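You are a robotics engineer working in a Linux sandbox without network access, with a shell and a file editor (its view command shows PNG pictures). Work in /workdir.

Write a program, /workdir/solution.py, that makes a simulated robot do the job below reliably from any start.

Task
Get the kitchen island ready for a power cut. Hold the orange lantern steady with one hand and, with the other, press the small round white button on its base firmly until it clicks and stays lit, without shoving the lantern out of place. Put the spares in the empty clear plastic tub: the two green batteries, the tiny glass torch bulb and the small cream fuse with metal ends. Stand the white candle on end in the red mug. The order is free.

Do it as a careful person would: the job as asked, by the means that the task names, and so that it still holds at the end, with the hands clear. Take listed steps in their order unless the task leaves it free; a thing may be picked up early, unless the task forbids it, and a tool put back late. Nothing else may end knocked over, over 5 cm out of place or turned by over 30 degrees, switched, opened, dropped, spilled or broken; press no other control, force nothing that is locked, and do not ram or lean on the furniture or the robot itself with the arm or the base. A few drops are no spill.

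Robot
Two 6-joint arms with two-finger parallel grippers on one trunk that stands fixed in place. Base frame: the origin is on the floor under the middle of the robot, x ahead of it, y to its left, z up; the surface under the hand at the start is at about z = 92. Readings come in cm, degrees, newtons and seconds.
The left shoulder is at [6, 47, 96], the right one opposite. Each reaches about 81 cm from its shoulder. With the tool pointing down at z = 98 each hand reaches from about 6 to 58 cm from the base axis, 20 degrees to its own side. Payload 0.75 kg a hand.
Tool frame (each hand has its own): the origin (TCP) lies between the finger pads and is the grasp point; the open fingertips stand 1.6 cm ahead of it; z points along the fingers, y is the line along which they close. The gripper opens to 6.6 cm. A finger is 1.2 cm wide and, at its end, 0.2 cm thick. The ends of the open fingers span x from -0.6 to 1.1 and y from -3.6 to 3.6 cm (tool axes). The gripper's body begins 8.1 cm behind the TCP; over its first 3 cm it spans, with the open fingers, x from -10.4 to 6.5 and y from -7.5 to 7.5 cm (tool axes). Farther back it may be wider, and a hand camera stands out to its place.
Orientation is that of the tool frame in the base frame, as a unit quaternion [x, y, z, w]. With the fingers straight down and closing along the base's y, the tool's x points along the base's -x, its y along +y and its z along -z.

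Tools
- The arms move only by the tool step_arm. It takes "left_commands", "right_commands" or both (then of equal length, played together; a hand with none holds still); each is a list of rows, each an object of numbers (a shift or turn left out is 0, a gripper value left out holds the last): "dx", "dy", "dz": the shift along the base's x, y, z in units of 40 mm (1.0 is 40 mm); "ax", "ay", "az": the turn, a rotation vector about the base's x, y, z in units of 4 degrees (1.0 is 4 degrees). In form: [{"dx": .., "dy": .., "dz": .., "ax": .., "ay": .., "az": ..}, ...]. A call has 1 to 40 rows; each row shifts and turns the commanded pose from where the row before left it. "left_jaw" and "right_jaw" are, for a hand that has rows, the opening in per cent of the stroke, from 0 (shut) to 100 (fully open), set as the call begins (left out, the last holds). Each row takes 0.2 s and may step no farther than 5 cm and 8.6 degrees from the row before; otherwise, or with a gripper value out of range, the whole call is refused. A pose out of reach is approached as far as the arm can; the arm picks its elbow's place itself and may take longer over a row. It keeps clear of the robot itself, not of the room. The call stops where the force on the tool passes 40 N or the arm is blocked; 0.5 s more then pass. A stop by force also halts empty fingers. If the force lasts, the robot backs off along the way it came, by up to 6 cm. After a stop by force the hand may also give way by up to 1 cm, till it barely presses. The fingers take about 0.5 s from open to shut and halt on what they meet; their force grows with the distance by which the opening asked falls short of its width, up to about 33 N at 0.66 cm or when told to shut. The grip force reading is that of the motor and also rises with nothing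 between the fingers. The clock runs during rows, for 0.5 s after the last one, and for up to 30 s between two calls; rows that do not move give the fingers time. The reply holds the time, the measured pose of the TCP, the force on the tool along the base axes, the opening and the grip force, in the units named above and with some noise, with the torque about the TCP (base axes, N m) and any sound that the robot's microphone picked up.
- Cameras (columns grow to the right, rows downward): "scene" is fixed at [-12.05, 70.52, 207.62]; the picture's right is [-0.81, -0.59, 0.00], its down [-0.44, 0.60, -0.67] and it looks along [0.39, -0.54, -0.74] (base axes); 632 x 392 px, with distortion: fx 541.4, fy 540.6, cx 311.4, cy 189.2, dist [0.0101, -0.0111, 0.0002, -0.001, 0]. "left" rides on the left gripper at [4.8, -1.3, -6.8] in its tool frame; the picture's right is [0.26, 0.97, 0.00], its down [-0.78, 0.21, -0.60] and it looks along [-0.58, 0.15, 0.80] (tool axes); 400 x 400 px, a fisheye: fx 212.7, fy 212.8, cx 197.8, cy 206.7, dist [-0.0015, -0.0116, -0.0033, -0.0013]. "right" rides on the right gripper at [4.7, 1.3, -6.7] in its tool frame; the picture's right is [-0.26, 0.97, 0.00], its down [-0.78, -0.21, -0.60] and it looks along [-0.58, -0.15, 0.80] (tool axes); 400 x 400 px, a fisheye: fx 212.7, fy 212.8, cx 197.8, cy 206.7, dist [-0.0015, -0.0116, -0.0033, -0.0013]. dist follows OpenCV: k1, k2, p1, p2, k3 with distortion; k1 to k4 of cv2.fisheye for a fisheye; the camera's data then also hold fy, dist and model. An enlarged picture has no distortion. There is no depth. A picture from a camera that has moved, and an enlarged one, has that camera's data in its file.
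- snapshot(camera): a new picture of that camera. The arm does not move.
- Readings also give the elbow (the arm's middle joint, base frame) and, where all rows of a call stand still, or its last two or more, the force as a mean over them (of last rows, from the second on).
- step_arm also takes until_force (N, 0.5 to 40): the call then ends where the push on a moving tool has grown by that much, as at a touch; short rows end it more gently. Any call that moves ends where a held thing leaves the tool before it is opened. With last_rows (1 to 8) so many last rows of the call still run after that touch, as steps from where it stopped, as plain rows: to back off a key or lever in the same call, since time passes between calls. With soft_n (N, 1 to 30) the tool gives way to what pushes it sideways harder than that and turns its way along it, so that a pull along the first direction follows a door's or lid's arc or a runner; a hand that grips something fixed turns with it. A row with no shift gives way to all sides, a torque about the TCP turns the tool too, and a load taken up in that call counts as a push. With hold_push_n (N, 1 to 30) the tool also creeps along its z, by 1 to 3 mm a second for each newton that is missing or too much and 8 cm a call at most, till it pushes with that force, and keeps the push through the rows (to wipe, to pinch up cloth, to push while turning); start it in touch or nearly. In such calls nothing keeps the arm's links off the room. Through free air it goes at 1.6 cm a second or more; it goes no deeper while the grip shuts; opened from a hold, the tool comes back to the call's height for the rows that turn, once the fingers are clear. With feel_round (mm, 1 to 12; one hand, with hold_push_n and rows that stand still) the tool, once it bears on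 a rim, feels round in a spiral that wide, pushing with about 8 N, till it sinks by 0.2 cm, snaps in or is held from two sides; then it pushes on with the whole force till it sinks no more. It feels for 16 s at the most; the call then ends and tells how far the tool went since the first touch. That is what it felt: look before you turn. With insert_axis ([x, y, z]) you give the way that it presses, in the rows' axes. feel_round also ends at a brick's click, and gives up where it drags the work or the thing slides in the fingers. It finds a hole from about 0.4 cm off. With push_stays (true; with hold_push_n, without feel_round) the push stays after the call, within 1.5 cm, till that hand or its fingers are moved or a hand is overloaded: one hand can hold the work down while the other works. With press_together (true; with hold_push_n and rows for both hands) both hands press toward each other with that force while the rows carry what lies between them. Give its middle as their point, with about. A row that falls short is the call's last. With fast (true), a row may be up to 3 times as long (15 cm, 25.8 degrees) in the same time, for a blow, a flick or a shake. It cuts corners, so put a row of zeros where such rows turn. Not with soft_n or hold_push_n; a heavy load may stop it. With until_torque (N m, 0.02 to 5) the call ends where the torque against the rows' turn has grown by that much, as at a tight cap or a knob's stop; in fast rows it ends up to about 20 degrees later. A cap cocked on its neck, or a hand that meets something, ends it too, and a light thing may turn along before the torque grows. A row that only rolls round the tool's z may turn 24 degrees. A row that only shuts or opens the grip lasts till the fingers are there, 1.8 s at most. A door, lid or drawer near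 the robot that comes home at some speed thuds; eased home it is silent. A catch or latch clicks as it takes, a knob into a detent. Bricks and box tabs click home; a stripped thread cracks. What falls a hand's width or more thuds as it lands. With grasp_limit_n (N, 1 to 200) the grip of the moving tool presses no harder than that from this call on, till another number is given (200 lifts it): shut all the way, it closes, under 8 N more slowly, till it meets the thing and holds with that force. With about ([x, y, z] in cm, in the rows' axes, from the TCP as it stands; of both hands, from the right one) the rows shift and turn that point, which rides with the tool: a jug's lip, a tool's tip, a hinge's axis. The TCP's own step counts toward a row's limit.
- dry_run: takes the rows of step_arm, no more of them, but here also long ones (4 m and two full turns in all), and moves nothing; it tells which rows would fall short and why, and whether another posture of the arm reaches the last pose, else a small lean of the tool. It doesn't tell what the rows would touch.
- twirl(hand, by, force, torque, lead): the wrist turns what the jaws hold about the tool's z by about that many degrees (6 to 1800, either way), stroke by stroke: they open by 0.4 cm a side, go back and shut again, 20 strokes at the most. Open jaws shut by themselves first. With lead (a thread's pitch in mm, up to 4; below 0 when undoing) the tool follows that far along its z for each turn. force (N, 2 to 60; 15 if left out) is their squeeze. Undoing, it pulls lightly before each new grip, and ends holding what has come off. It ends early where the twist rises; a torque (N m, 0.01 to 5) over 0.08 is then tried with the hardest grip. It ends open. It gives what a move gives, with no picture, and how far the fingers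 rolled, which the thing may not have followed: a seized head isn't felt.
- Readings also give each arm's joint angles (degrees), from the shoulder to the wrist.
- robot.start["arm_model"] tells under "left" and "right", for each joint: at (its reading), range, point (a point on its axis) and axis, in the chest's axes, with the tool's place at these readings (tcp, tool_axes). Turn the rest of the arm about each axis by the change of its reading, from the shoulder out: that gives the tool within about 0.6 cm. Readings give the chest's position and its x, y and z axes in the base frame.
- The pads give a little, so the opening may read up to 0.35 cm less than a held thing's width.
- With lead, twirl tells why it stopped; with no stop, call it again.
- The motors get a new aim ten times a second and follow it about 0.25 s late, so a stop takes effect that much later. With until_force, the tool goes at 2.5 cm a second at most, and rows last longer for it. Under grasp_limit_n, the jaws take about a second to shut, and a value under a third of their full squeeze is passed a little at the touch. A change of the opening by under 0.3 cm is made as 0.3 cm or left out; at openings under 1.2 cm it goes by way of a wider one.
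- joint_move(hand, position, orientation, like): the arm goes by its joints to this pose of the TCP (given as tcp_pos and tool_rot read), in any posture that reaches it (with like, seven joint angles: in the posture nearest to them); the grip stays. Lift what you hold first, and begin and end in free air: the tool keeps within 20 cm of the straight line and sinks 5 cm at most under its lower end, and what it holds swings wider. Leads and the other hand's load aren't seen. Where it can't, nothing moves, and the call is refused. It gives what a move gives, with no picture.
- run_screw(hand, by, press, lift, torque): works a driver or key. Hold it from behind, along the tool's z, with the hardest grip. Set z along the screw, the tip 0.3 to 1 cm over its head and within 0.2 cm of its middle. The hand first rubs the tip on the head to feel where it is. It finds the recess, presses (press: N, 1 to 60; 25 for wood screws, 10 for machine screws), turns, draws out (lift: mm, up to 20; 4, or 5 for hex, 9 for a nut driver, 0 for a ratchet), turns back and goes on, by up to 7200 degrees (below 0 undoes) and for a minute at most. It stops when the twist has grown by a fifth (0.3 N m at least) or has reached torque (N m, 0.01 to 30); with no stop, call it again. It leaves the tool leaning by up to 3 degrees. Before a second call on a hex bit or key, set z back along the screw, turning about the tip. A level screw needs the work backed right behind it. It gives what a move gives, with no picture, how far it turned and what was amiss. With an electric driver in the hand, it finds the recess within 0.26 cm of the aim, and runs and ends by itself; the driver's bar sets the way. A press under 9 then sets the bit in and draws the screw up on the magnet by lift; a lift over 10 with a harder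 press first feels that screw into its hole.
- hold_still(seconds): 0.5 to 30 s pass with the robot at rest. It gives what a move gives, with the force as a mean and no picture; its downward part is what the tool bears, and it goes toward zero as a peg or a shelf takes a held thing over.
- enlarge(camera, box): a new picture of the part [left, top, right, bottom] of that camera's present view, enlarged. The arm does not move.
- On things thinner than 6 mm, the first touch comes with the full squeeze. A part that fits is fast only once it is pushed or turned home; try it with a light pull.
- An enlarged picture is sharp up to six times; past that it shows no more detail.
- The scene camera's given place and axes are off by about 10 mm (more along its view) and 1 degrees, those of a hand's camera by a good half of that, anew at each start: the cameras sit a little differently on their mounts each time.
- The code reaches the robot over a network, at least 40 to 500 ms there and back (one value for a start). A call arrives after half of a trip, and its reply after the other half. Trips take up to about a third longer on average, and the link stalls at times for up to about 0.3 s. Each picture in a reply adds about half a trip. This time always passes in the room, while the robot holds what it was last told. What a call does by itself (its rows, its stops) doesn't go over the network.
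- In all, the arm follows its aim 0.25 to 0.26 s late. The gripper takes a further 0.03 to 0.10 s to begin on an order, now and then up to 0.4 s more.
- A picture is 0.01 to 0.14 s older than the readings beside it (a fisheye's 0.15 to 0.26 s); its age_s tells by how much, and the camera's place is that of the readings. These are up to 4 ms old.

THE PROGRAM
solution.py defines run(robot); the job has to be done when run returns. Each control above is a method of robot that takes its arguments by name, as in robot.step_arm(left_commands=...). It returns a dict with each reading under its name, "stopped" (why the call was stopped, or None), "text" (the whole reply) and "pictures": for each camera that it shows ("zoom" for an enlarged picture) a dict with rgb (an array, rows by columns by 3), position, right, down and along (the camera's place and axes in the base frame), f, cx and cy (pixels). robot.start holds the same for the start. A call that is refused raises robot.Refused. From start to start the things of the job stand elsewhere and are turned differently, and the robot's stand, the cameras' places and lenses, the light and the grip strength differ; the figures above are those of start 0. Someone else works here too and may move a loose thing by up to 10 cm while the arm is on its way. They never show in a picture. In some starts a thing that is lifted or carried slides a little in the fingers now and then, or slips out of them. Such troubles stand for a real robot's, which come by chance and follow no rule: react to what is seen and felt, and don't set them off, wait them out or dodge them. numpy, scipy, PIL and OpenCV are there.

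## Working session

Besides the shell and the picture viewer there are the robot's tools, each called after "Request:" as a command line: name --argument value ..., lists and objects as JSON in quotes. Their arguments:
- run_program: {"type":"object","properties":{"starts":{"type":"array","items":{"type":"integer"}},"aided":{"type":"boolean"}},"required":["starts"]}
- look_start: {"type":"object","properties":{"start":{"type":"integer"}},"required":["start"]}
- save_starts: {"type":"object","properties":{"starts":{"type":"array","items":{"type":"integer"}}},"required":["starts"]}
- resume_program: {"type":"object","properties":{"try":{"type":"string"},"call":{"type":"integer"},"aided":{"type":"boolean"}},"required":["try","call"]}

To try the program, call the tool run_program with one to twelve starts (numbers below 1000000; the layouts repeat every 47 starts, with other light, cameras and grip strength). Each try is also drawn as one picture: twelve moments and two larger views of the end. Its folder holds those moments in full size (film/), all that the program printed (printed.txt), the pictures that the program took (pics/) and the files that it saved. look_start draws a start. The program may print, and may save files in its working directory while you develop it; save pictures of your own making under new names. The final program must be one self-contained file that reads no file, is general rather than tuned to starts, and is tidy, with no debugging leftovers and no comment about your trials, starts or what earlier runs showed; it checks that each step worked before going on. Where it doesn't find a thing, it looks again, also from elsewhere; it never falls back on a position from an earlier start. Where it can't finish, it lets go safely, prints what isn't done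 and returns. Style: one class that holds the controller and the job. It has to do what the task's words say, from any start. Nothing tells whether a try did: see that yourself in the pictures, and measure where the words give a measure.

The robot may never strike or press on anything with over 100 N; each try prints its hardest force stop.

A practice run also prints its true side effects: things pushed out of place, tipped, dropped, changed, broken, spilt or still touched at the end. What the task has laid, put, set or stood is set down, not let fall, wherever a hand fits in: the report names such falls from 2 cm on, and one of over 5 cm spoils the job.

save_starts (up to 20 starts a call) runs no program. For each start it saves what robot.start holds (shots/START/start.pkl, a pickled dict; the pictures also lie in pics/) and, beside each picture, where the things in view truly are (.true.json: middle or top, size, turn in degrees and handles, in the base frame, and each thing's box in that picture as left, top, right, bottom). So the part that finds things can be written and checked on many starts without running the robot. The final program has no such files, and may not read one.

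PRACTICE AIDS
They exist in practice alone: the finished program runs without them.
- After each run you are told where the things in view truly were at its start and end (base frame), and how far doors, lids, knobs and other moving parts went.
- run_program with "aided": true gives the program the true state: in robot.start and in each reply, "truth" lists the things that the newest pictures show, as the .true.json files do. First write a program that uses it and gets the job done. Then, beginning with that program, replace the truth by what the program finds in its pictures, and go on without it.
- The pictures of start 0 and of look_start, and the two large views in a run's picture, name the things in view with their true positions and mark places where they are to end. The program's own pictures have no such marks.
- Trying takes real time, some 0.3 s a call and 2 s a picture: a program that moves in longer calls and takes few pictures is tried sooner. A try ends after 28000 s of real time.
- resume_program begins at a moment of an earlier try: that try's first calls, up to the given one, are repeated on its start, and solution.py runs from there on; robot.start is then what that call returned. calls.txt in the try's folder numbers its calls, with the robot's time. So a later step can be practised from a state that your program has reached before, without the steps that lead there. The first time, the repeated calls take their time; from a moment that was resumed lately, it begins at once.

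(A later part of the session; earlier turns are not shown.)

```bash
cd /workdir; cat src/10_geom.py src/20_views.py
```

```text
# ---------------------------------------------------------------- geometry

def unit(v):
    v = np.asarray(v, float)
    return v / (np.linalg.norm(v, axis=-1, keepdims=True) + 1e-12)


def length(v):
    return np.sqrt(np.einsum("...i,...i", v, v))


def turn(vector):
    """The rotation matrix of a rotation vector."""
    return Rotation.from_rotvec(vector, degrees=True).as_matrix()


def turn_between(start, end):
    """The rotation vector that takes one orientation to another."""
    return Rotation.from_matrix(end @ np.swapaxes(start, -1, -2)).as_rotvec(degrees=True)


def about(axis, angle):
    """Rotation matrices about the x (0), y (1) or z (2) axis."""
    angle = np.radians(angle)
    i, j = (axis + 1) % 3, (axis + 2) % 3
    matrix = np.zeros(np.shape(angle) + (3, 3))
    matrix[..., axis, axis] = 1
    matrix[..., i, i] = matrix[..., j, j] = np.cos(angle)
    matrix[..., j, i] = np.sin(angle)
    matrix[..., i, j] = -np.sin(angle)
    return matrix


def heading(angle):
    return about(2, angle)[..., 0]


def bearing(v):
    return np.degrees(np.arctan2(v[..., 1], v[..., 0]))


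def wrap(angle):
    return (angle + 180) % 360 - 180


def frame(z, y):
    """Tool orientations that point along z and close as nearly as may be along y."""
    z = unit(z)
    x = unit(np.cross(y, z))
    return np.stack(np.broadcast_arrays(x, np.cross(z, x), z), axis=-1)


def at_height(point, height):
    return np.array([point[0], point[1], TOP + height])


def among(options, index):
    """Some or one of a set of options, whose properties are arrays."""
    return SimpleNamespace(**{name: values[index] for name, values in vars(options).items()})


def cheapest(plans):
    """The cheapest of some plans, or None if none is possible."""
    return min((plan for plan in plans if plan and np.isfinite(plan.cost)), key=lambda plan: plan.cost, default=None)


def ring(centre, axis, radius, count=24):
    a = unit(np.cross(axis, UP if abs(unit(axis)[2]) < 0.9 else [1.0, 0, 0]))
    b = np.cross(unit(axis), a)
    angle = np.linspace(0, 2 * np.pi, count, endpoint=False)[:, None]
    return centre + radius * (a * np.cos(angle) + b * np.sin(angle))


# -------------------------------------------------------------- kinematics

def make_arm(name, start):
    """An arm's dimensions and state. Mirrored joints are given a common sense."""
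    model = start["arm_model"][name]
    joints = [i for i, (low, high) in enumerate(model["range"]) if high > low]
    points, axes = np.array(model["point"])[joints], np.array(model["axis"])[joints]
    shoulder, elbow, wrist, tcp = points[1], points[2], points[4], np.array(model["tcp"])
    sense = np.ones(6)
    sense[[0, 3, 5]] = np.sign([axes[0] @ UP, axes[3] @ (wrist - elbow), axes[5] @ (tcp - wrist)])
    q = np.array(model["at"])[joints] * sense
    lean = np.degrees(np.arctan2((elbow - shoulder) @ heading(q[0]), (elbow - shoulder)[2]))
    limits = np.sort(np.array(model["range"])[joints] * sense[:, None], axis=1)
    return SimpleNamespace(
        name=name, joints=joints, sense=sense, low=limits[:, 0], high=limits[:, 1],
        shoulder=shoulder + start["chest position"], crook=lean - q[1],
        links=length([elbow - shoulder, wrist - elbow, tcp - wrist]),
        way=np.ones(6), friction=np.full(6, 0.8), aim=None, burden=np.zeros(3),
        offsets=np.zeros(6), slip=np.zeros(6), fixes=[], lens=None, lens_axes=None, lens_error=np.zeros(3),
        opening=STROKE, held=None, way_out=None)


def chain(arm, q):
    """Elbow, wrist and TCP positions, and the forearm's and the tool's orientations."""
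    q = np.asarray(q, float)
    swing = about(2, q[..., 0])
    elbow = arm.shoulder + arm.links[0] * (swing @ about(1, q[..., 1] + arm.crook))[..., 2]
    forearm = swing @ about(1, q[..., 1] + q[..., 2]) @ about(2, q[..., 3])
    wrist = elbow + arm.links[1] * forearm[..., 2]
    tool = forearm @ about(1, q[..., 4]) @ about(2, q[..., 5])
    return elbow, wrist, wrist + arm.links[2] * tool[..., 2], forearm, tool


def forward(arm, q):
    _, _, tcp, _, tool = chain(arm, q)
    return tcp, tool


def inverse(arm, tcp, tool, branch):
    """Joint angles for tool poses; branch is the sign of the wrist's bend."""
    upper, lower, hand = arm.links
    reach = tcp - hand * tool[..., 2] - arm.shoulder
    span = length(reach)
    bend = np.arccos(np.clip((span ** 2 - upper ** 2 - lower ** 2) / (2 * upper * lower), -1, 1))
    lean = np.arccos(reach[..., 2] / span) - np.arctan2(lower * np.sin(bend), upper + lower * np.cos(bend))
    swing, lean, bend = bearing(reach), np.degrees(lean), np.degrees(bend)
    rest = np.swapaxes(about(2, swing) @ about(1, lean + bend), -1, -2) @ tool
    roll = np.arctan2(branch * rest[..., 1, 2], branch * rest[..., 0, 2])
    pitch = branch * np.arccos(np.clip(rest[..., 2, 2], -1, 1))
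    spin = np.arctan2(branch * rest[..., 2, 1], -branch * rest[..., 2, 0])
    return np.stack([swing, lean - arm.crook, bend + arm.crook, *np.degrees([roll, pitch, spin])], axis=-1)


def comfort(arm, q):
    """Degrees to the nearest joint limit or singular posture; negative if there is none to spare."""
    motor = q - arm.offsets
    limits = np.minimum(motor - arm.low - 4, arm.high - 4 - motor).min(axis=-1)
    elbow = np.minimum(q[..., 2] - arm.crook - 27, 150 - q[..., 2])
    return np.minimum(limits, np.minimum(elbow, np.abs(q[..., 4]) - 11))


def effort(start, end):
    """A small cost for going from one posture to another, most for bending the wrist the other way."""
    return np.abs(end - start) @ [1, 1, 1, 1, 1, 0.6] / 100 + (start[..., 4] * end[..., 4] < 0)


def joint_torques(arm, q, force):
    """The torques (N m) with which the fingertips exert a force."""
    elbow, wrist, tcp, forearm, tool = chain(arm, q)
    across = about(2, q[0])[:, 1]
    axes = np.array([UP, across, across, forearm[:, 2], forearm[:, 1], tool[:, 2]])
    levers = tcp + tool @ TIP - np.array([arm.shoulder, arm.shoulder, elbow, wrist, wrist, wrist])
    return np.cross(axes, levers) @ force / 100


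def trail(arm, q, way):
    """How far the aim has to lead each joint that moves forward (way 1) or backward (-1)."""
    reach = length((chain(arm, q)[1] - arm.shoulder)[:2])
    sag = np.array([0, 0.3 + 0.018 * reach, 0.3, 0, 0.1, 0])
    return way * arm.friction * [0.2, 0.14 + 0.018 * reach, 0.45, 0.3, 0.3, 0.3] - sag


# -------------------------------------------------------------- collisions

def hand_spheres(arm, opening):
    """Spheres (x, y, z, radius) in the tool frame that cover the hand."""
    side = 1 if arm.shoulder[1] < 0 else -1
    spheres = [(0, 0, -20, 4.0), (0, 0, -15.5, 3.8), (-1, 0, -11.5, 3.3), (-5, 0, -11.3, 2.2),
               (-8.2, 0, -11, 3.2), (5.2, 1.45 * side, -7.6, 1.4), (3.3, 1.45 * side, -8.1, 0.8)]
    spheres += [(x, y, -8.5, 1.45) for x in (-1.2, 1.2) for y in np.linspace(-6.4, 6.4, 7)]
    for back, radius in ((0.15, 0.15), (0.7, 0.26), (1.4, 0.4), (2.3, 0.58), (3.5, 0.82), (5.0, 1.12), (7.0, 1.3)):
        spread = min(TIP_HALF_WIDTH + 0.35 * back, 2.8) - radius
        middle = TIP[0] * max(0.0, 1 - back / 7)
        spheres += [(middle + x, sign * (opening / 2 + radius), TIP[2] - back, radius)
                    for x in (-spread, 0, spread) for sign in (-1, 1)]
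    return np.array(spheres, float)


def arm_spheres(arm, q, opening, load=None):
    """Centres and radii of the spheres that cover an arm, its hand and the load, given as spheres in the tool frame."""
    elbow, wrist, tcp, _, tool = chain(arm, q)
    local = hand_spheres(arm, opening)
    if load is not None:
        local = np.vstack([local, load])
    hand = tcp[..., None, :] + local[:, :3] @ np.swapaxes(tool, -1, -2)
    links = [arm.shoulder + (elbow - arm.shoulder) * t for t in (0.6, 0.8, 1.0)]
    links += [elbow + (wrist - elbow) * t for t in (0.17, 0.33, 0.5, 0.67, 0.83)]
    centres = np.concatenate([np.stack(links, axis=-2), hand], axis=-2)
    return centres, np.r_[np.full(len(links), 3.8), local[:, 3]]


def box_distance(a, b):
    """Signed distance from a rectangle, given how far a point lies beyond each pair of sides."""
    return np.hypot(np.maximum(a, 0), np.maximum(b, 0)) + np.minimum(np.maximum(a, b), 0)


def cylinder(start, end, radius):
    """A cylinder with flat ends, as a distance function."""
    axis, middle, half = unit(end - start), (start + end) / 2, length(end - start) / 2

    def distance(p):
        along = (p - middle) @ axis
        return box_distance(length(p - middle - along[..., None] * axis) - radius, np.abs(along) - half)
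    return distance


def rod(start, end, radius):
    """A rod with round ends, as a distance function."""
    def distance(p):
        along = np.clip(np.sum((p - start) * (end - start), axis=-1) / (length(end - start) ** 2 + 1e-9), 0, 1)
        return length(p - start - along[..., None] * (end - start)) - radius
    return distance


MAST = rod(np.array([-3.0, 0, TOP]), np.array([-3.0, 0, 200]), 9.0)


def worktop(p):
    return p[..., 2] - TOP


def eased(solid, point, radius=3.0):
    """A solid that gives way round a point where the fingertips are meant to come close."""
    return lambda p: solid(p) + radius / 2 * np.exp(-(length(p - point) / radius) ** 4)


def clearance(centres, radii, solids):
    """The least gap between sets of spheres and any of the solids."""
    gap = np.full(centres.shape[:-2], 8.0)
    for solid in solids:
        if centres.size and solid(centres[..., ::9, :]).min() < 22:
            gap = np.minimum(gap, (solid(centres) - radii).min(axis=-1))
    return gap


def arm_solids(arm, q):
    """An arm at rest, as solids for the other one to avoid."""
    elbow, wrist, tcp, _, tool = chain(arm, q)
    half = arm.opening / 2 + 1
    rods = [((0, 0, -20), (0, 0, -11.5), 4.0), ((-3, 0, -11), (-8.2, 0, -11), 3.2),
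            ((0, -6, -8.5), (0, 6, -8.5), 2.7), ((0, 0, -8), (5.2, 0, -7.6), 2.9),
            ((0, -half, -4.5), (0, half, -4.5), 3.0), ((0, -half, 0.3), (0, half, 0.3), 1.4)]
    return ([rod(arm.shoulder, elbow, 4.5), rod(elbow, wrist, 4.0)]
            + [rod(tcp + tool @ start, tcp + tool @ end, radius) for start, end, radius in rods])


def own_gap(arm, q, centres, radii):
    """The gap between a hand, with its load, and the links of its own arm."""
    elbow, wrist = (point[..., None, :] for point in chain(arm, q)[:2])
    links = [rod(elbow, wrist, 2.8), rod(arm.shoulder, elbow, 4.0), rod(arm.shoulder - 12 * UP, arm.shoulder, 9.0)]
    return clearance(centres[..., 11:, :], radii[11:], links)


# ------------------------------------------------------- cameras and chart

def make_view(picture):
    """A picture with its camera; seen marks the pixels that show the room."""
    rgb = picture["rgb"]
    return SimpleNamespace(
        rgb=rgb, seen=np.ones(rgb.shape[:2], np.uint8), cues={}, white=None,
        position=np.array(picture["position"], float),
        axes=Rotation.from_matrix(np.stack([picture[a] for a in ("right", "down", "along")], 1)).as_matrix(),
        focal=np.array([picture["f"], picture.get("fy", picture["f"])]),
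        centre=np.array([picture["cx"], picture["cy"]]),
        model=picture.get("model"), dist=picture.get("dist"))


def moved(view, change):
    """The view with its camera shifted and turned."""
    return SimpleNamespace(**{**vars(view), "position": view.position + change[:3],
                              "axes": turn(change[3:]) @ view.axes})


def project(view, points):
    """The pixels at which a view shows some points."""
    x, y, z = np.moveaxis((points - view.position) @ view.axes, -1, 0)
    k = view.dist
    if view.model == "fisheye":
        off = np.hypot(x, y) + 1e-9
        angle = np.minimum(np.arctan2(off, z), 1.5)
        a2 = angle ** 2
        scale = angle * (1 + a2 * (k[0] + a2 * (k[1] + a2 * (k[2] + a2 * k[3])))) / off
        x, y = x * scale, y * scale
    else:
        x, y = x / np.maximum(z, 0.1), y / np.maximum(z, 0.1)
        if view.model == "radial":
            r2 = np.minimum(x * x + y * y, 2)
            scale = 1 + r2 * (k[0] + r2 * (k[1] + r2 * k[4]))
            x, y = (x * scale + 2 * k[2] * x * y + k[3] * (r2 + 2 * x * x),
                    y * scale + k[2] * (r2 + 2 * y * y) + 2 * k[3] * x * y)
    return view.centre + view.focal * np.stack([x, y], axis=-1)


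def sample(image, pixels):
    """An image's values at some pixels; zero outside it."""
    count = pixels.size // 2
    grid = np.resize(np.clip(pixels, -9, 9999).astype(np.float32), (count // 256 + 1, 256, 2))
    values = cv2.remap(image.astype(np.float32, copy=False), grid, None, cv2.INTER_LINEAR)
    return values.reshape((-1,) + image.shape[2:])[:count].reshape(pixels.shape[:-1] + image.shape[2:])


def blur(image, sigma):
    return cv2.GaussianBlur(image.astype(np.float32, copy=False), (0, 0), sigma)


def masked_blur(image, mask, sigma):
    return blur(image * mask, sigma) / (blur(mask, sigma) + 1e-3)


def grow(mask, radius):
    """A mask widened by some pixels, or narrowed if the radius is negative."""
    kernel = cv2.getStructuringElement(cv2.MORPH_ELLIPSE, (2 * abs(radius) + 1,) * 2)
    return (cv2.dilate if radius > 0 else cv2.erode)(mask.astype(np.uint8), kernel)


def paint(canvas, pixels, value):
    """Fills the convex outline of some pixels."""
    hull = cv2.convexHull(np.round(np.clip(pixels, -3000, 3000) * 16).astype(np.int32))
    cv2.fillConvexPoly(canvas, hull, value, cv2.LINE_8, 4)


def finger_outline(side, opening):
    """Points along the edges of one finger, in the tool frame."""
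    back = np.linspace(0, 7.5, 16)
    spread = np.minimum(TIP_HALF_WIDTH + 0.36 * back, 2.9)
    middle = TIP[0] * (1 - back / 7.5)
    faces = (0.05 * back, np.minimum(0.15 + 0.43 * back, 2.7))
    return np.vstack([np.stack([middle + edge * spread, side * (opening / 2 + face), TIP[2] - back], 1)
                      for edge in (-1, 1) for face in faces])


def plane_grid(low, shape, height=0.0, cell=CELL):
    x, y = np.meshgrid(*(low[i] + cell * np.arange(shape[i]) for i in (0, 1)), indexing="ij")
    return np.stack([x, y, np.full_like(x, TOP + height)], axis=-1)


def footprint(view, slope=2.2):
    """The window of the chart that a view shows well, its points, pixels and valid cells."""
    coarse = plane_grid(CHART_LOW, np.array(CHART_SHAPE) // 12, cell=12 * CELL)

    def shown(points):
        pixels, ray = project(view, points), points - view.position
        return pixels, (sample(view.seen, pixels) > 0.99) & (length(ray[..., :2]) < -slope * ray[..., 2])

    cells = 12 * np.argwhere(shown(coarse)[1])
    if len(cells) < 8:
        return None
    low, high = np.maximum(cells.min(0) - 12, 0), np.minimum(cells.max(0) + 12, CHART_SHAPE)
    points = plane_grid(CHART_LOW + CELL * low, high - low)
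    return (slice(low[0], high[0]), slice(low[1], high[1])), points, *shown(points)


def worktop_colour(view):
    """The colour of the worktop in a view: the commonest bright, greyish one on its plane."""
    points = plane_grid(WORK_LOW, (WORK_HIGH - WORK_LOW).astype(int) * 2, cell=0.5)
    pixels = project(view, points)
    colours = sample(view.rgb, pixels)[sample(view.seen, pixels) > 0.99]
    if len(colours) < 200:
        colours = view.rgb[view.seen > 0].astype(float)
    level = colours.mean(1)
    grey = np.ptp(colours, axis=1) < 0.33 * level + 1
    if grey.sum() < 50:
        return np.full(3, 170.0)
    return np.median(colours[grey & (level > 0.72 * np.percentile(level[grey], 85))], axis=0)


def tones(view):
    """Per pixel and relative to the worktop: log brightness, log red/green and log green/blue."""
    if "tones" not in view.cues:
        logs = np.log((view.rgb + np.float32(6)) / (view.white + 6).astype(np.float32))
        view.cues["tones"] = np.stack([np.log(np.exp(logs).mean(2)), logs[..., 0] - logs[..., 1],
                                       logs[..., 1] - logs[..., 2]], axis=-1)
    return view.cues["tones"]


def grain(view):
    """The worktop's grain as seen from above: window, points, pixels, pattern and valid cells."""
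    found = footprint(view)
    if found is None:
        return None
    window, points, pixels, valid = found
    tone = sample(tones(view), pixels)
    soft = blur(tone, 1.5)
    valid = grow(valid & (soft[..., 0] > -0.85) & (length(soft[..., 1:]) < 0.17), -2).astype(np.float32)
    detail = masked_blur(tone[..., 0], valid, 1.2) - masked_blur(tone[..., 0], valid, 5)
    strength = np.sqrt(masked_blur(detail ** 2, valid, 12) + 5e-5)
    return window, points, pixels, np.clip(detail / strength, -2, 2) * valid, valid


def match_grain(chart, view, search, half):
    """Finds patches of a view in the chart. Gives where they seem to lie, where they do, and their number."""
    found = grain(view)
    if found is None:
        return np.zeros((0, 3)), np.zeros((0, 3)), 0
    window, points, _, pattern, valid = found
    padded = cv2.copyMakeBorder(chart, *[search + half] * 4, cv2.BORDER_CONSTANT, value=0)
    usable = cv2.blur(valid * (chart[window] != 0), (2 * half,) * 2, borderType=cv2.BORDER_CONSTANT) > 0.65
    usable[:half], usable[-half:], usable[:, :half], usable[:, -half:] = False, False, False, False
    stride = int(np.clip(np.sqrt(usable.sum() / 220), half // 2, 40))
    tried = stride * np.argwhere(usable[::stride, ::stride])
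    seems, lies = [], []
    for i, j in tried:
        patch = pattern[i - half:i + half, j - half:j + half]
        row, col, size = i + window[0].start, j + window[1].start, 2 * (search + half)
        fit = cv2.matchTemplate(padded[row:row + size, col:col + size], patch, cv2.TM_CCORR)
        a, b = np.unravel_index(fit.argmax(), fit.shape)
        if 0 < min(a, b) and max(a, b) < 2 * search and fit[a, b] > 0.3 * np.sum(patch ** 2):
            fine = [(low - high) / (2 * (low - 2 * peak + high) - 1e-9)
                    for low, peak, high in (fit[a - 1:a + 2, b], fit[a, b - 1:b + 2])]
            seems.append(points[i, j])
            lies.append(points[i, j] + CELL * np.array([a - search + fine[0], b - search + fine[1], 0]))
    return np.array(seems), np.array(lies), len(tried)


def register(chart, view, doubt):
    """Corrects a hand camera's pose by the chart, or gives None if the match is poor.

    doubt is how many times the usual error the pose may be off.
    """
    change, spread = np.zeros(6), doubt * np.array([0.5, 0.5, 0.5, 1.0, 1.0, 1.0])
    for search, half, tolerance in ((int(20 * doubt), 18, 0.2 + 0.1 * doubt), (9, 13, 0.2), (4, 13, 0.15)):
        guess = moved(view, change)
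        seems, lies, tried = match_grain(chart, guess, search, half)
        if len(seems) < 10:
            return None
        agree = cv2.findHomography(seems[:, :2], lies[:, :2], cv2.RANSAC, tolerance, maxIters=6000)[1].ravel() > 0
        if agree.sum() < 10:
            return None
        points, pixels = lies[agree], project(guess, seems[agree])
        change = least_squares(lambda c: np.r_[(project(moved(view, c), points) - pixels).ravel() / 1.5, c / spread],
                               change, loss="soft_l1", f_scale=0.5).x
    fixed = moved(view, change)
    misfit = np.median(length(project(fixed, points) - pixels))
    if len(points) < max(14, 0.45 * tried) or misfit > 1.5 or np.abs(change / spread).max() > 5:
        return None
    fixed.points, fixed.pixels = points, pixels
    return fixed


def finger_corners(opening):
    """The corners of both fingertips that face the hand camera, in the tool frame."""
    return np.array([TIP + [TIP_HALF_WIDTH, side * (opening / 2 + 0.1), 0] for side in (-1, 1)])


def camera_offset(views, opening):
    """How far a hand camera sits from its given place, judged by where it sees the open fingertips.

    The views are given in the tool frame. Only the fingers are dark in all of them.
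    """
    level = np.max([tones(view)[..., 0] for view in views], axis=0)
    level = cv2.resize(np.exp(np.minimum(level, 0)), None, fx=4, fy=4, interpolation=cv2.INTER_CUBIC)
    view, corners, found = views[0], finger_corners(opening), []
    blobs = cv2.connectedComponents(grow(grow(level < 0.55, -3), 3))[1]
    for side, corner in zip((-1, 1), corners):
        expected = project(view, corner)
        edges = unit(project(view, corner + np.array([[-1, 0, 0], [0.36, 0.43 * side, -1]])) - expected)
        rows, cols = np.nonzero(blobs)
        pixels = (np.stack([cols, rows], 1) - 1.5) / 4
        labels = blobs[rows, cols]
        body = length(pixels - project(view, corner + [0, 0.9 * side, -2.5])) < 45
        if not body.any():
            return None
        pixels = pixels[(labels == np.bincount(labels[body]).argmax()) & (length(pixels - expected) < 60)]
        if not len(pixels):
            return None
        ahead = pixels @ -unit(edges.sum(0))
        found.append(pixels[ahead > ahead.max() - 0.3].mean(0))
    fit = least_squares(lambda shift: (project(view, corners - shift) - found).ravel(), np.zeros(3))
    return fit.x if np.abs(fit.fun).max() < 3.5 and length(fit.x) < 4 else None


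def front_edge(view):
    """The x of the worktop's edge that faces the robot, beyond which the darker floor shows."""
    points = plane_grid([CHART_LOW[0], -50], (170, 400), cell=0.25)
    pixels = project(view, points)
    levels, seen = np.exp(sample(tones(view), pixels)[..., 0]), sample(view.seen, pixels) > 0.99
    profile = [np.percentile(row[shown], 65) if shown.sum() > 20 else 0 for row, shown in zip(levels, seen)]
    return points[np.argmin(np.cumsum(np.minimum(profile, 1) - 0.76)), 0, 0]


def spaced(low, high, size):
    """Where to begin pieces of a size so that they cover a range and overlap a little."""
    count = max(1, int(np.ceil((high - low - 0.06 * size) / (0.94 * size))))
    return np.linspace(low, high - size, count) if count > 1 else [(low + high - size) / 2]


def mosaic(tiles, whole):
    """Joins enlargements of one camera, evening out their exposure by its whole picture."""
    focal = tiles[0].focal
    corners = np.array([(corner - tile.centre) / tile.focal * focal for tile in tiles
                        for corner in (np.zeros(2), np.array(tile.rgb.shape[1::-1]))])
    centre, size = -corners.min(0), tuple(np.ptp(corners, axis=0).astype(int).tolist())
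    total, weight = np.zeros(size[::-1] + (3,), np.float32), np.zeros(size[::-1], np.float32)
    for tile in tiles:
        rows, cols = tile.rgb.shape[:2]
        pixels = np.stack(np.meshgrid(np.arange(8, cols, 8), np.arange(8, rows, 8)), axis=-1).astype(float)
        rays = np.dstack([(pixels - tile.centre) / tile.focal, np.ones(pixels.shape[:2])]) @ tile.axes.T
        own, wanted = sample(blur(tile.rgb, 2), pixels), sample(whole.rgb, project(whole, tile.position + 100 * rays))
        usable = (own.min(2) > 40) & (own.max(2) < 245) & (wanted.min(2) > 40)
        gain = np.median(wanted[usable] / own[usable], axis=0) if usable.sum() > 20 else np.ones(3)
        scale = focal / tile.focal
        warp = np.c_[np.diag(scale), centre - scale * tile.centre]
        inside = np.minimum.outer(np.minimum(np.arange(rows), np.arange(rows)[::-1]),
                                  np.minimum(np.arange(cols), np.arange(cols)[::-1]))
        share = cv2.warpAffine(np.clip(inside - 2, 0, 20).astype(np.float32), warp, size)
        evened = (tile.rgb * gain).astype(np.float32)
        total += share[..., None] * cv2.warpAffine(evened, warp, size, flags=cv2.INTER_CUBIC)
        weight += share
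    return SimpleNamespace(**{**vars(tiles[0]), "centre": centre, "seen": (weight > 0).astype(np.uint8),
                              "rgb": np.clip(total / np.maximum(weight, 1e-6)[..., None], 0, None)})
```

```bash
cd /workdir; cat src/30_things.py src/35_find.py
```

```text
# ------------------------------------------------------------------ things

# Each kind of thing as cylinders (from, to, radius) in its own frame, whose origin is on the worktop.
SHAPES = {
    "lantern": [((0, 0, 0), (0, 0, 11.2), 6.0), ((0, 0, 19.4), (0, 0, 20.6), 5.4), ((0, 0, 11), (0, 0, 21.3), 4.4),
                ((0, 0, 21), (0, 0, 22.1), 2.2), ((-4.6, 0, BAR), (4.6, 0, BAR), 0.55),
                ((-4.1, 0, 21), (-4.1, 0, BAR), 0.55), ((4.1, 0, 21), (4.1, 0, BAR), 0.55),
                ((7, 0, 2), (7, 0, 8.5), 0.9), ((7.4, 0, 2.6), (10.9, 0, 2.6), 1.05)],
    "mug": [((0, 0, 0), (0, 0, 9), 3.9), ((5.6, 0, 1.5), (5.6, 0, 8.2), 2.2)],
    "tub": [((0, 0, 0), (0, 0, TUB_HEIGHT), TUB_STRAIGHT + TUB_CORNER)],
    "battery": [((0, 0, 0), (0, 0, 6), 1.7)],
    "lying battery": [((-3, 0, 1.7), (3, 0, 1.7), 1.7)],
    "fuse": [((-2.5, 0, 0.7), (2.5, 0, 0.7), 0.7)],
    "bulb": [((-1.4, 0, 0.6), (1.4, 0, 0.6), 0.6)],
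    "candle": [((-8, 0, 1.05), (8, 0, 1.05), 1.05)],
    "standing candle": [((0, 0, 0), (0, 0, 17.5), 1.5)],
}

# How each kind is gripped: its width, the opening on the way to it and the force.
GRIPS = {"lantern": (1.0, 3.8, 200), "battery": (3.4, 5.6, 200), "lying battery": (3.4, 5.2, 200),
         "fuse": (1.4, 2.8, 20), "bulb": (1.1, 2.5, 7), "candle": (2.1, 3.6, 200)}

SMALL, TALL = ("fuse", "bulb"), ("lantern", "mug", "tub", "battery")


def make_thing(kind, centre, yaw=0.0, score=0.0):
    """A thing is home once it is where the job wants it. Its credit is how many poor close views are overlooked."""
    return SimpleNamespace(kind=kind, centre=np.array(centre, float), yaw=float(yaw), score=score, home=False, credit=0)


def worktop_before(arm):
    """The part of the worktop that an arm reaches easily, as a target for setting things down."""
    return make_thing("worktop", arm.shoulder)


def on(thing, points):
    """Points of a thing's own frame, in the base frame."""
    return thing.centre + np.asarray(points, float) @ about(2, thing.yaw).T


def tub_walls(tub):
    def distance(p):
        x, y, z = np.moveaxis((p - tub.centre) @ about(2, tub.yaw), -1, 0)
        side = box_distance(np.abs(x) - TUB_STRAIGHT, np.abs(y) - TUB_STRAIGHT) - TUB_CORNER + 0.05 * (TUB_HEIGHT - z)
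        return box_distance(np.abs(side) - 0.15, z - TUB_HEIGHT)
    return distance


def thing_solids(thing):
    if thing.kind == "tub":
        return [tub_walls(thing)]
    return [cylinder(*on(thing, [start, end]), radius) for start, end, radius in SHAPES[thing.kind]]


def thing_spheres(kind):
    """Centres, in its own frame, and radii of spheres that fill a kind of thing."""
    centres, radii = [], []
    for start, end, radius in SHAPES[kind]:
        start, end = np.array([start, end], float)
        inset = unit(end - start) * min(0.6 * radius, length(end - start) / 2)
        count = int(length(end - start) / radius / 1.5) + 1 + (length(end - start) > 2 * radius)
        centres += list(np.linspace(start + inset, end - inset, count))
        radii += [radius] * count
    return np.array(centres), np.array(radii)


def room_for(kind, origins, facings, solids):
    """The gap that a kind of thing leaves to some solids at each of some poses."""
    centres, radii = thing_spheres(kind)
    return clearance(origins[..., None, :] + centres @ np.swapaxes(facings, -1, -2), radii, solids)


def back_of_worktop(edge):
    """Where glasses and dishes stand, and the tall machines behind them, as one solid."""
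    def distance(p):
        before, height = edge + FREE_DEPTH - p[..., 0], p[..., 2] - TOP
        return np.minimum(box_distance(before, height - 10), box_distance(before + 14, height - 45))
    return distance


def grasps(kind, random, count, lifting=True):
    """Random grasps in a thing's own frame: the TCPs, the tool's orientations and what each costs.

    A lantern that is not to be lifted may also be held by either upright of its handle.
    """
    def drawn(limit):
        return random.uniform(-limit, limit, count)

    tools = DOWN @ about(2, 180 * random.integers(0, 2, count))
    if kind == "battery":
        tools, heights = about(2, drawn(180)) @ about(1, drawn(55)) @ tools, 5.0 + drawn(0.4)
        points, depths = heights[:, None] * UP, np.full(count, 1.0)
        costs = 1.5 * np.abs(tools[:, 2, 0]) + 2 * (heights - 4.6) ** 2
    elif kind == "lantern":
        tools = about(0, drawn(100)) @ about(1, drawn(75)) @ tools
        over_weight = 0.8 - 0.85 * tools[:, 0, 2]       # the crank's side is heavier, and the pads bear near their tips
        points = np.c_[over_weight, np.zeros(count), np.full(count, BAR)]
        side = random.integers(-1, 2, count) * (not lifting)
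        points = np.where(side[:, None], np.c_[4.1 * side, np.zeros(count), BAR - 2.6 + drawn(0.3)], points)
        tools = about(1, 90 * side) @ tools
        depths, costs = np.full(count, 1.3), 1.5 * np.abs(tools[:, 2, 1]) + 1.5 * np.abs(side)
    else:
        radius, daring = SHAPES[kind][0][2], np.abs(drawn(1))
        askew = daring * drawn(32) * (kind in SMALL)        # the fingers turn a small thing square as they shut
        tools = about(2, askew) @ about(0, daring * drawn(36)) @ about(1, drawn(56)) @ tools
        points = np.c_[(kind == "candle") * (4.5 + drawn(1.2)), np.zeros(count), np.full(count, radius)]
        lean, roll = np.abs(tools[:, 2, :2]).T
        depths = np.minimum((radius - 0.1 - (radius + 0.3) * roll - TIP_HALF_WIDTH * lean) / -tools[:, 2, 2], 1.2)
        costs = lean + 4 * roll + 60 * roll ** 2 + (askew / 9) ** 2
    return points + depths[:, None] * tools[..., 2] - tools @ TIP, tools, costs


def presses(lantern, random, count):
    """Random poses of a shut hand with its tip on the button: the TCPs, the orientations and what each costs."""
    inward = heading(lantern.yaw + 90)
    tools = frame(inward + random.normal(0, 0.7, (count, 3)), random.normal(size=(count, 3)))
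    push = inward @ tools
    tip_first = (push[:, 2] > 0.15 + np.abs(push[:, :2]) @ [0.36, 0.43]) & (tools[:, 2, 2] < 0)
    costs = 5 * (1 - push[:, 2]) + 6 * np.maximum(-push[:, 0], 0)
    return on(lantern, BUTTON) - touch_points(tools, inward), tools, np.where(tip_first, costs, np.inf)


def touch_points(tools, way):
    """From the TCP to where a shut hand first touches what it moves toward."""
    leading = TIP + [TIP_HALF_WIDTH, 0.15, 0] * np.clip(2 * way @ tools, -1, 1)
    return np.einsum("...ij,...j", tools, leading)


# ---------------------------------------------------------- finding things

def ramp(value, low, high):
    return np.clip((value - low) / (high - low), 0, 1)


# How much a pixel has of each colour, from its log brightness, red/green and green/blue.
COLOURS = {
    "orange": lambda level, red, yellow: ramp(red, 0.22, 0.48) * ramp(yellow, 0.02, 0.25) * ramp(level, -1.9, -1.3),
    "red": lambda level, red, yellow: ramp(red, 0.15, 0.55) * ramp(yellow - 0.2 * red, 0.12, -0.08),
    "green": lambda level, red, yellow: ramp(red, -0.12, -0.4),
    "black": lambda level, red, yellow: ramp(level, -0.6, -1.5) * ramp(np.hypot(red, yellow), 0.7, 0.3),
    "brass": lambda level, red, yellow: (ramp(yellow - 0.4 * level, 0.15, 0.6)
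                                         * ramp(red, 0.65, 0.45) * ramp(red, -0.25, -0.05)),
    "cream": lambda level, red, yellow: ramp(yellow, 0.0, 0.16) * ramp(level, -0.35, -0.05) * ramp(red, 0.35, 0.2),
    "white": lambda level, red, yellow: 3 * ramp(level, -0.15, 0.7) * ramp(np.hypot(red, yellow), 0.35, 0.2),
    "pale": lambda level, red, yellow: ramp(red, 0.45, 0.22) * ramp(level, -1.5, -1.0),
    "wax": lambda level, red, yellow: ramp(red, 0.4, 0.2) * ramp(level, -1.1, -0.6) * ramp(yellow, -0.06, 0.0),
    "wood": lambda level, red, yellow: (ramp(red, 0.08, 0.22) * ramp(red, 0.55, 0.4)
                                        * ramp(yellow, 0.1, 0.27) * ramp(level, -1.3, -0.9)),
    "haze": lambda level, red, yellow: (2.5 * ramp(red + yellow, 0.08, -0.17)
                                        * ramp(np.hypot(red, yellow), 0.4, 0.25) * ramp(level, -0.9, -0.6)),
}

# How each kind looks, as cylinders (colour, weight, from, to, radius) in its own frame.
LOOKS = {
    "lantern": [("orange", 3, (0, 0, 19.4), (0, 0, 20.4), 5.3), ("orange", 3, (0, 0, 0.2), (0, 0, 10.6), 5.95),
                ("black", 1, (-3, 0, BAR), (3, 0, BAR), 0.5), ("black", 0.5, (-4.1, 0, 21), (-4.1, 0, 25.4), 0.5),
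                ("black", 0.5, (4.1, 0, 21), (4.1, 0, 25.4), 0.5), ("wood", 0.7, (8.1, 0, 2.6), (10.9, 0, 2.6), 1.0),
                ("pale", 0.3, (7.2, 0, 3.6), (7.2, 0, 8), 0.5), ("pale", 0.7, (0, -6, 4.5), BUTTON, 0.95)],
    "mug": [("red", 4, (0, 0, 0.3), (0, 0, 9), 3.85), ("red", 0.5, (4.4, 0, 7.5), (6.8, 0, 7.5), 0.55),
            ("red", 0.5, (7.2, 0, 3), (7.2, 0, 7), 0.5)],
    "tub": [("haze", 1, (0, 0, 0.3), (0, 0, TUB_HEIGHT), TUB_CORNER - 0.15)],
    "battery": [("green", 3, (0, 0, 0), (0, 0, 5.9), 1.68), ("pale", 0.5, (0, 0, 5.9), (0, 0, 6.1), 0.45)],
    "lying battery": [("green", 1, (-2.95, 0, 1.7), (2.95, 0, 1.7), 1.68)],
    "fuse": [("brass", 1, (1.4, 0, 0.7), (2.5, 0, 0.7), 0.68), ("brass", 1, (-2.5, 0, 0.7), (-1.4, 0, 0.7), 0.68),
             ("cream", 1.5, (-1.4, 0, 0.7), (1.4, 0, 0.7), 0.7)],
    "bulb": [("brass", 1.5, (-1.4, 0, 0.45), (-0.2, 0, 0.45), 0.46), ("white", 1, (0, 0, 0.6), (1.15, 0, 0.6), 0.52)],
    "candle": [("white", 3, (-8, 0, 1.05), (8, 0, 1.05), 1.03), ("white", 1, (-8, 0, 1.05), (-6.5, 0, 1.05), 1.03),
               ("white", 1, (6.5, 0, 1.05), (8, 0, 1.05), 1.03)],
    "standing candle": [("wax", 1, (0, 0, 6.5), (0, 0, 9.5), 1.03)],
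}
LOOKS["button"] = LOOKS["lantern"][-1:]

# The least likeness that counts as a find.
ENOUGH = {"lantern": 0.35, "mug": 0.28, "tub": 0.44, "battery": 0.33, "lying battery": 0.4, "fuse": 0.33,
          "bulb": 0.46, "candle": 0.55, "standing candle": 0.25, "button": 0.45}


def colour_map(view, colour):
    """Per pixel: how much it has of a colour, and whether it shows the room."""
    if colour not in view.cues:
        view.cues[colour] = np.dstack([COLOURS[colour](*np.moveaxis(tones(view), -1, 0)), view.seen]).astype(np.float32)
    return view.cues[colour]


def silhouette(start, end, radius, eyes, straight):
    """Points on a cylinder's outline as each eye sees it, the ways out of it there, and their shares of it.

    With straight, the cylinder is widened to a box with round corners.
    """
    axis, middle, size = unit(end - start), (start + end) / 2, length(end - start)
    along = ((eyes - middle) @ axis)[:, None, None]
    aside = (eyes - middle)[:, None] - along * axis
    front = unit(aside)
    side = np.cross(axis, front)
    half = np.arccos(np.minimum((radius + straight) / length(aside)[..., None], 1))
    arc = np.linspace(-1, 1, 25 if straight else 13)[1::2, None]
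    count = int(np.clip(size / radius, 2, 6))
    pieces = []
    for sign in (-1, 1):
        faces = sign * along > size / 2
        span = np.where(faces, np.pi - half, half)
        angle = np.pi * faces + span * arc
        spokes = np.cos(angle) * front + np.sin(angle) * side
        pieces.append((sign * size / 2 * axis, spokes,
                       np.cross(axis, spokes) * (radius + straight) * 2 * span / len(arc)))
        spokes = np.repeat(np.cos(half) * front + sign * np.sin(half) * side, count, axis=1)
        pieces.append((np.linspace(-size / 2, size / 2, 2 * count + 1)[1::2, None] * axis, spokes,
                       np.broadcast_to(axis * size / count * (half > 0), spokes.shape)))
    offsets = np.hstack([shift + radius * spokes + straight * np.clip(2 * spokes, -1, 1)
                         for shift, spokes, _ in pieces])
    across = np.cross(np.hstack([piece[2] for piece in pieces]), unit(middle + offsets - eyes[:, None]))
    shares = length(across)
    return (middle + offsets, unit(across) * np.sign(np.sum(across * offsets, axis=-1, keepdims=True)),
            shares / (shares.sum(1, keepdims=True) + 1e-9))


def contrast(view, part, origins, facings, slack, straight=0.0):
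    """For poses of a part: its colour's contrast across its outline, and how much of that the view shows."""
    colour, _, start, end, radius = part
    eyes = np.einsum("ni,nij->nj", view.position - origins, facings)
    points, outward, shares = silhouette(np.array(start, float), np.array(end, float), radius, eyes, straight)
    pixel = length(eyes - start)[:, None, None] / view.focal[0]
    step = np.minimum(np.maximum(slack, 1.5 * pixel), 0.8 * (radius + straight))
    inner, outer = (sample(colour_map(view, colour), project(view, origins[:, None] + ends @ facings.swapaxes(1, 2)))
                    for ends in (points - step * outward, points + np.maximum(step, slack) * outward))
    shown = shares * inner[..., 1] * outer[..., 1] * np.minimum(0.3 * (radius + straight) / pixel[..., 0], 1)
    return np.sum(shown * np.clip(inner[..., 0] - outer[..., 0], -1, 1), axis=1), shown.sum(1)


def likeness(kind, views, origins, facings, slack):
    """How well a kind of thing at some poses fits the views, from 0 to 1."""
    score = 0
    for part in LOOKS[kind]:
        fits, shown = np.array([contrast(view, part, origins, facings, slack, TUB_STRAIGHT * (kind == "tub"))
                                for view in views]).swapaxes(0, 1)
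        trust = 0.3 + np.clip(fits / (shown + 0.05), 0, 1)
        score += part[1] * np.sum(trust * fits, axis=0) / np.maximum(np.sum(trust * shown, axis=0), 0.5)
    return score / sum(part[1] for part in LOOKS[kind])


def agreement(thing, views):
    """How well a thing's main part fits the view that it fits worst."""
    fits, shown = np.hstack([contrast(view, LOOKS[thing.kind][0], thing.centre[None], about(2, [thing.yaw]), 0.3)
                             for view in views])
    return np.min((fits + 0.1) / (shown + 0.15))


def size_of(kind):
    """The radius of a kind's main part, and how far its parts stand out from its middle."""
    if kind == "tub":
        return TUB_STRAIGHT, TUB_STRAIGHT + TUB_CORNER
    return LOOKS[kind][0][4], max(length(np.array(end[:2], float)) for part in LOOKS[kind] for end in part[2:4]) + 0.5


def climb(score, spread, slack, finest, random):
    """Finds the small change that scores best, by drawing changes round the best ones so far."""
    change = np.zeros(len(spread))
    for share in (1, 0.75, 0.55, 0.4, 0.3, 0.2):
        changes = change + share * np.array(spread) * random.normal(size=(150, len(spread)))
        scores = score(changes, max(share * slack, finest))
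        weights = np.exp(50 * (scores - scores.max()))
        change = weights @ changes / weights.sum()
    return change, float(score(change[None], 1.5 * finest)[0])


def settle(thing, views, spread, random, free_height=False, both_ends=True):
    """The thing at the pose nearby that fits the views best. The candle moves lengthwise only if both ends show."""
    kind, (radius, extent) = thing.kind, size_of(thing.kind)
    middle = on(thing, LOOKS[kind][0][2:4]).mean(0)
    views = [view for view in views if unit(middle - view.position) @ view.axes[:, 2] > 0.3]
    if not views:
        return make_thing(kind, thing.centre, thing.yaw)
    turns = kind not in ("battery", "standing candle", "button")
    spreads = spread * np.array([3 * both_ends if kind == "candle" else 1, 1, free_height, turns * 57 / extent])

    def scores(changes, slack):
        origins, facings = on(thing, changes[:, :3]), about(2, thing.yaw + changes[:, 3])
        return likeness(kind, views, origins, facings, slack) - 0.01 * changes[:, 2] ** 2

    change, score = climb(scores, spreads, 0.6 * spread, min(0.2 * radius, 0.3), random)
    return make_thing(kind, on(thing, change[:3]), wrap(thing.yaw + change[3]), score)


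def likeliest(kind, views, low, high, free, random):
    """The best fit of a kind of thing in a part of the worktop, or None; free tells which spots to try."""
    colour, _, start, end, _ = LOOKS[kind][0]
    radius, extent = size_of(kind)
    cell, core = min(0.7 * radius, 1.2), (np.array(start) + end) / 2
    spots = plane_grid(low, ((high - low) / cell).astype(int) + 1, core[2], cell)
    values = np.array([sample(colour_map(view, colour), project(view, spots)) for view in views])
    amount = np.sum(values[..., 0] * values[..., 1], axis=0) / (values[..., 1].sum(0) + 0.5)
    strength = (blur(amount, 0.4 * radius / cell) - 0.8 * blur(amount, 2 * radius / cell))[free(spots)]
    yaws = np.linspace(0, 360, int(np.clip(4 * extent / cell, 1, 24)), endpoint=False)
    cores = spots[free(spots)][np.argsort(-strength)[:int(2500 * cell ** -1.5 / len(yaws))]]

    def turned(cores, yaws, slack):
        origins, yaws = (cores[:, None] - about(2, yaws) @ core).reshape(-1, 3), np.tile(yaws, len(cores))
        return origins, yaws, likeness(kind, views, origins, about(2, yaws), slack)

    found = []
    origins, yaws, scores = turned(cores, yaws, 0.8 * cell) if len(cores) else (None, None, np.zeros(1))
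    while len(found) < 6 and scores.max() > 0.1:
        best = scores.argmax()
        thing = settle(make_thing(kind, origins[best], yaws[best]), views, 0.7 * cell, random)
        scores[length(origins - origins[best]) < 1.5 * radius + 0.3 * extent] = 0
        rivals = turned(on(thing, [core]), thing.yaw + np.arange(0, 360, 7.5), 0.5 * cell)
        best = rivals[2].argmax()
        found += [thing, settle(make_thing(kind, rivals[0][best], rivals[1][best]), views, 0.3 * cell, random)]
    within = [thing for thing in found if np.all(np.abs(thing.centre[:2] - (low + high) / 2) < (high - low) / 2 + 1.5)]
    return max(within, key=lambda thing: thing.score, default=None)


def facing_evidence(lantern, views):
    """How surely the views show the lantern's crank and button on this side rather than the opposite one."""
    facings, evidence = about(2, lantern.yaw + np.array([0, 180])), np.zeros(2)
    for part in LOOKS["lantern"][-3:]:
        for view in views:
            fits, shown = contrast(view, part, np.array([lantern.centre] * 2), facings, 0.35)
            outward = facings @ unit(np.multiply(part[3], [1, 1, 0]))
            toward = unit(view.position - lantern.centre - facings @ part[3]) * outward
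            evidence += part[1] * (fits - 0.35 * shown) * ramp(toward.sum(1), 0.1, 0.3)
    return evidence[0] - evidence[1]


def hiding(view, things):
    """A view in which what some things cover counts as unseen."""
    seen = view.seen.copy()
    for thing in things:
        for start, end, radius in SHAPES[thing.kind]:
            ends = on(thing, [start, end])
            rims = np.vstack([ring(tip, ends[1] - ends[0], radius + 0.2) for tip in ends])
            if (unit(rims - view.position) @ view.axes[:, 2]).min() > 0:
                paint(seen, project(view, rims), 0)
    return SimpleNamespace(**{**vars(view), "seen": seen, "cues": {"tones": tones(view)}})


def wick_contrast(view, tip, outward):
    """How clearly a view shows a short, thin line that stands out from a candle's end."""
    across = unit(np.cross(outward, tip - view.position))
    along, aside = np.arange(-0.8, 2.4, 0.04)[:, None, None], np.linspace(-0.45, 0.45, 31)[:, None]
    tone = sample(tones(view), project(view, tip + along * outward + aside * across)) * [1, 2, 3]
    tone = cv2.blur(tone, (1, 7))
    left, right = tone[:, 3:-3] - tone[:, :-6], tone[:, 3:-3] - tone[:, 6:]
    ridge = np.maximum(length(left + right) - length(left - right), 0)
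    return max(np.max(ridge[first:first + 8].min(0) - ridge[first + 28:first + 42].mean(0)) for first in range(8, 36))
```

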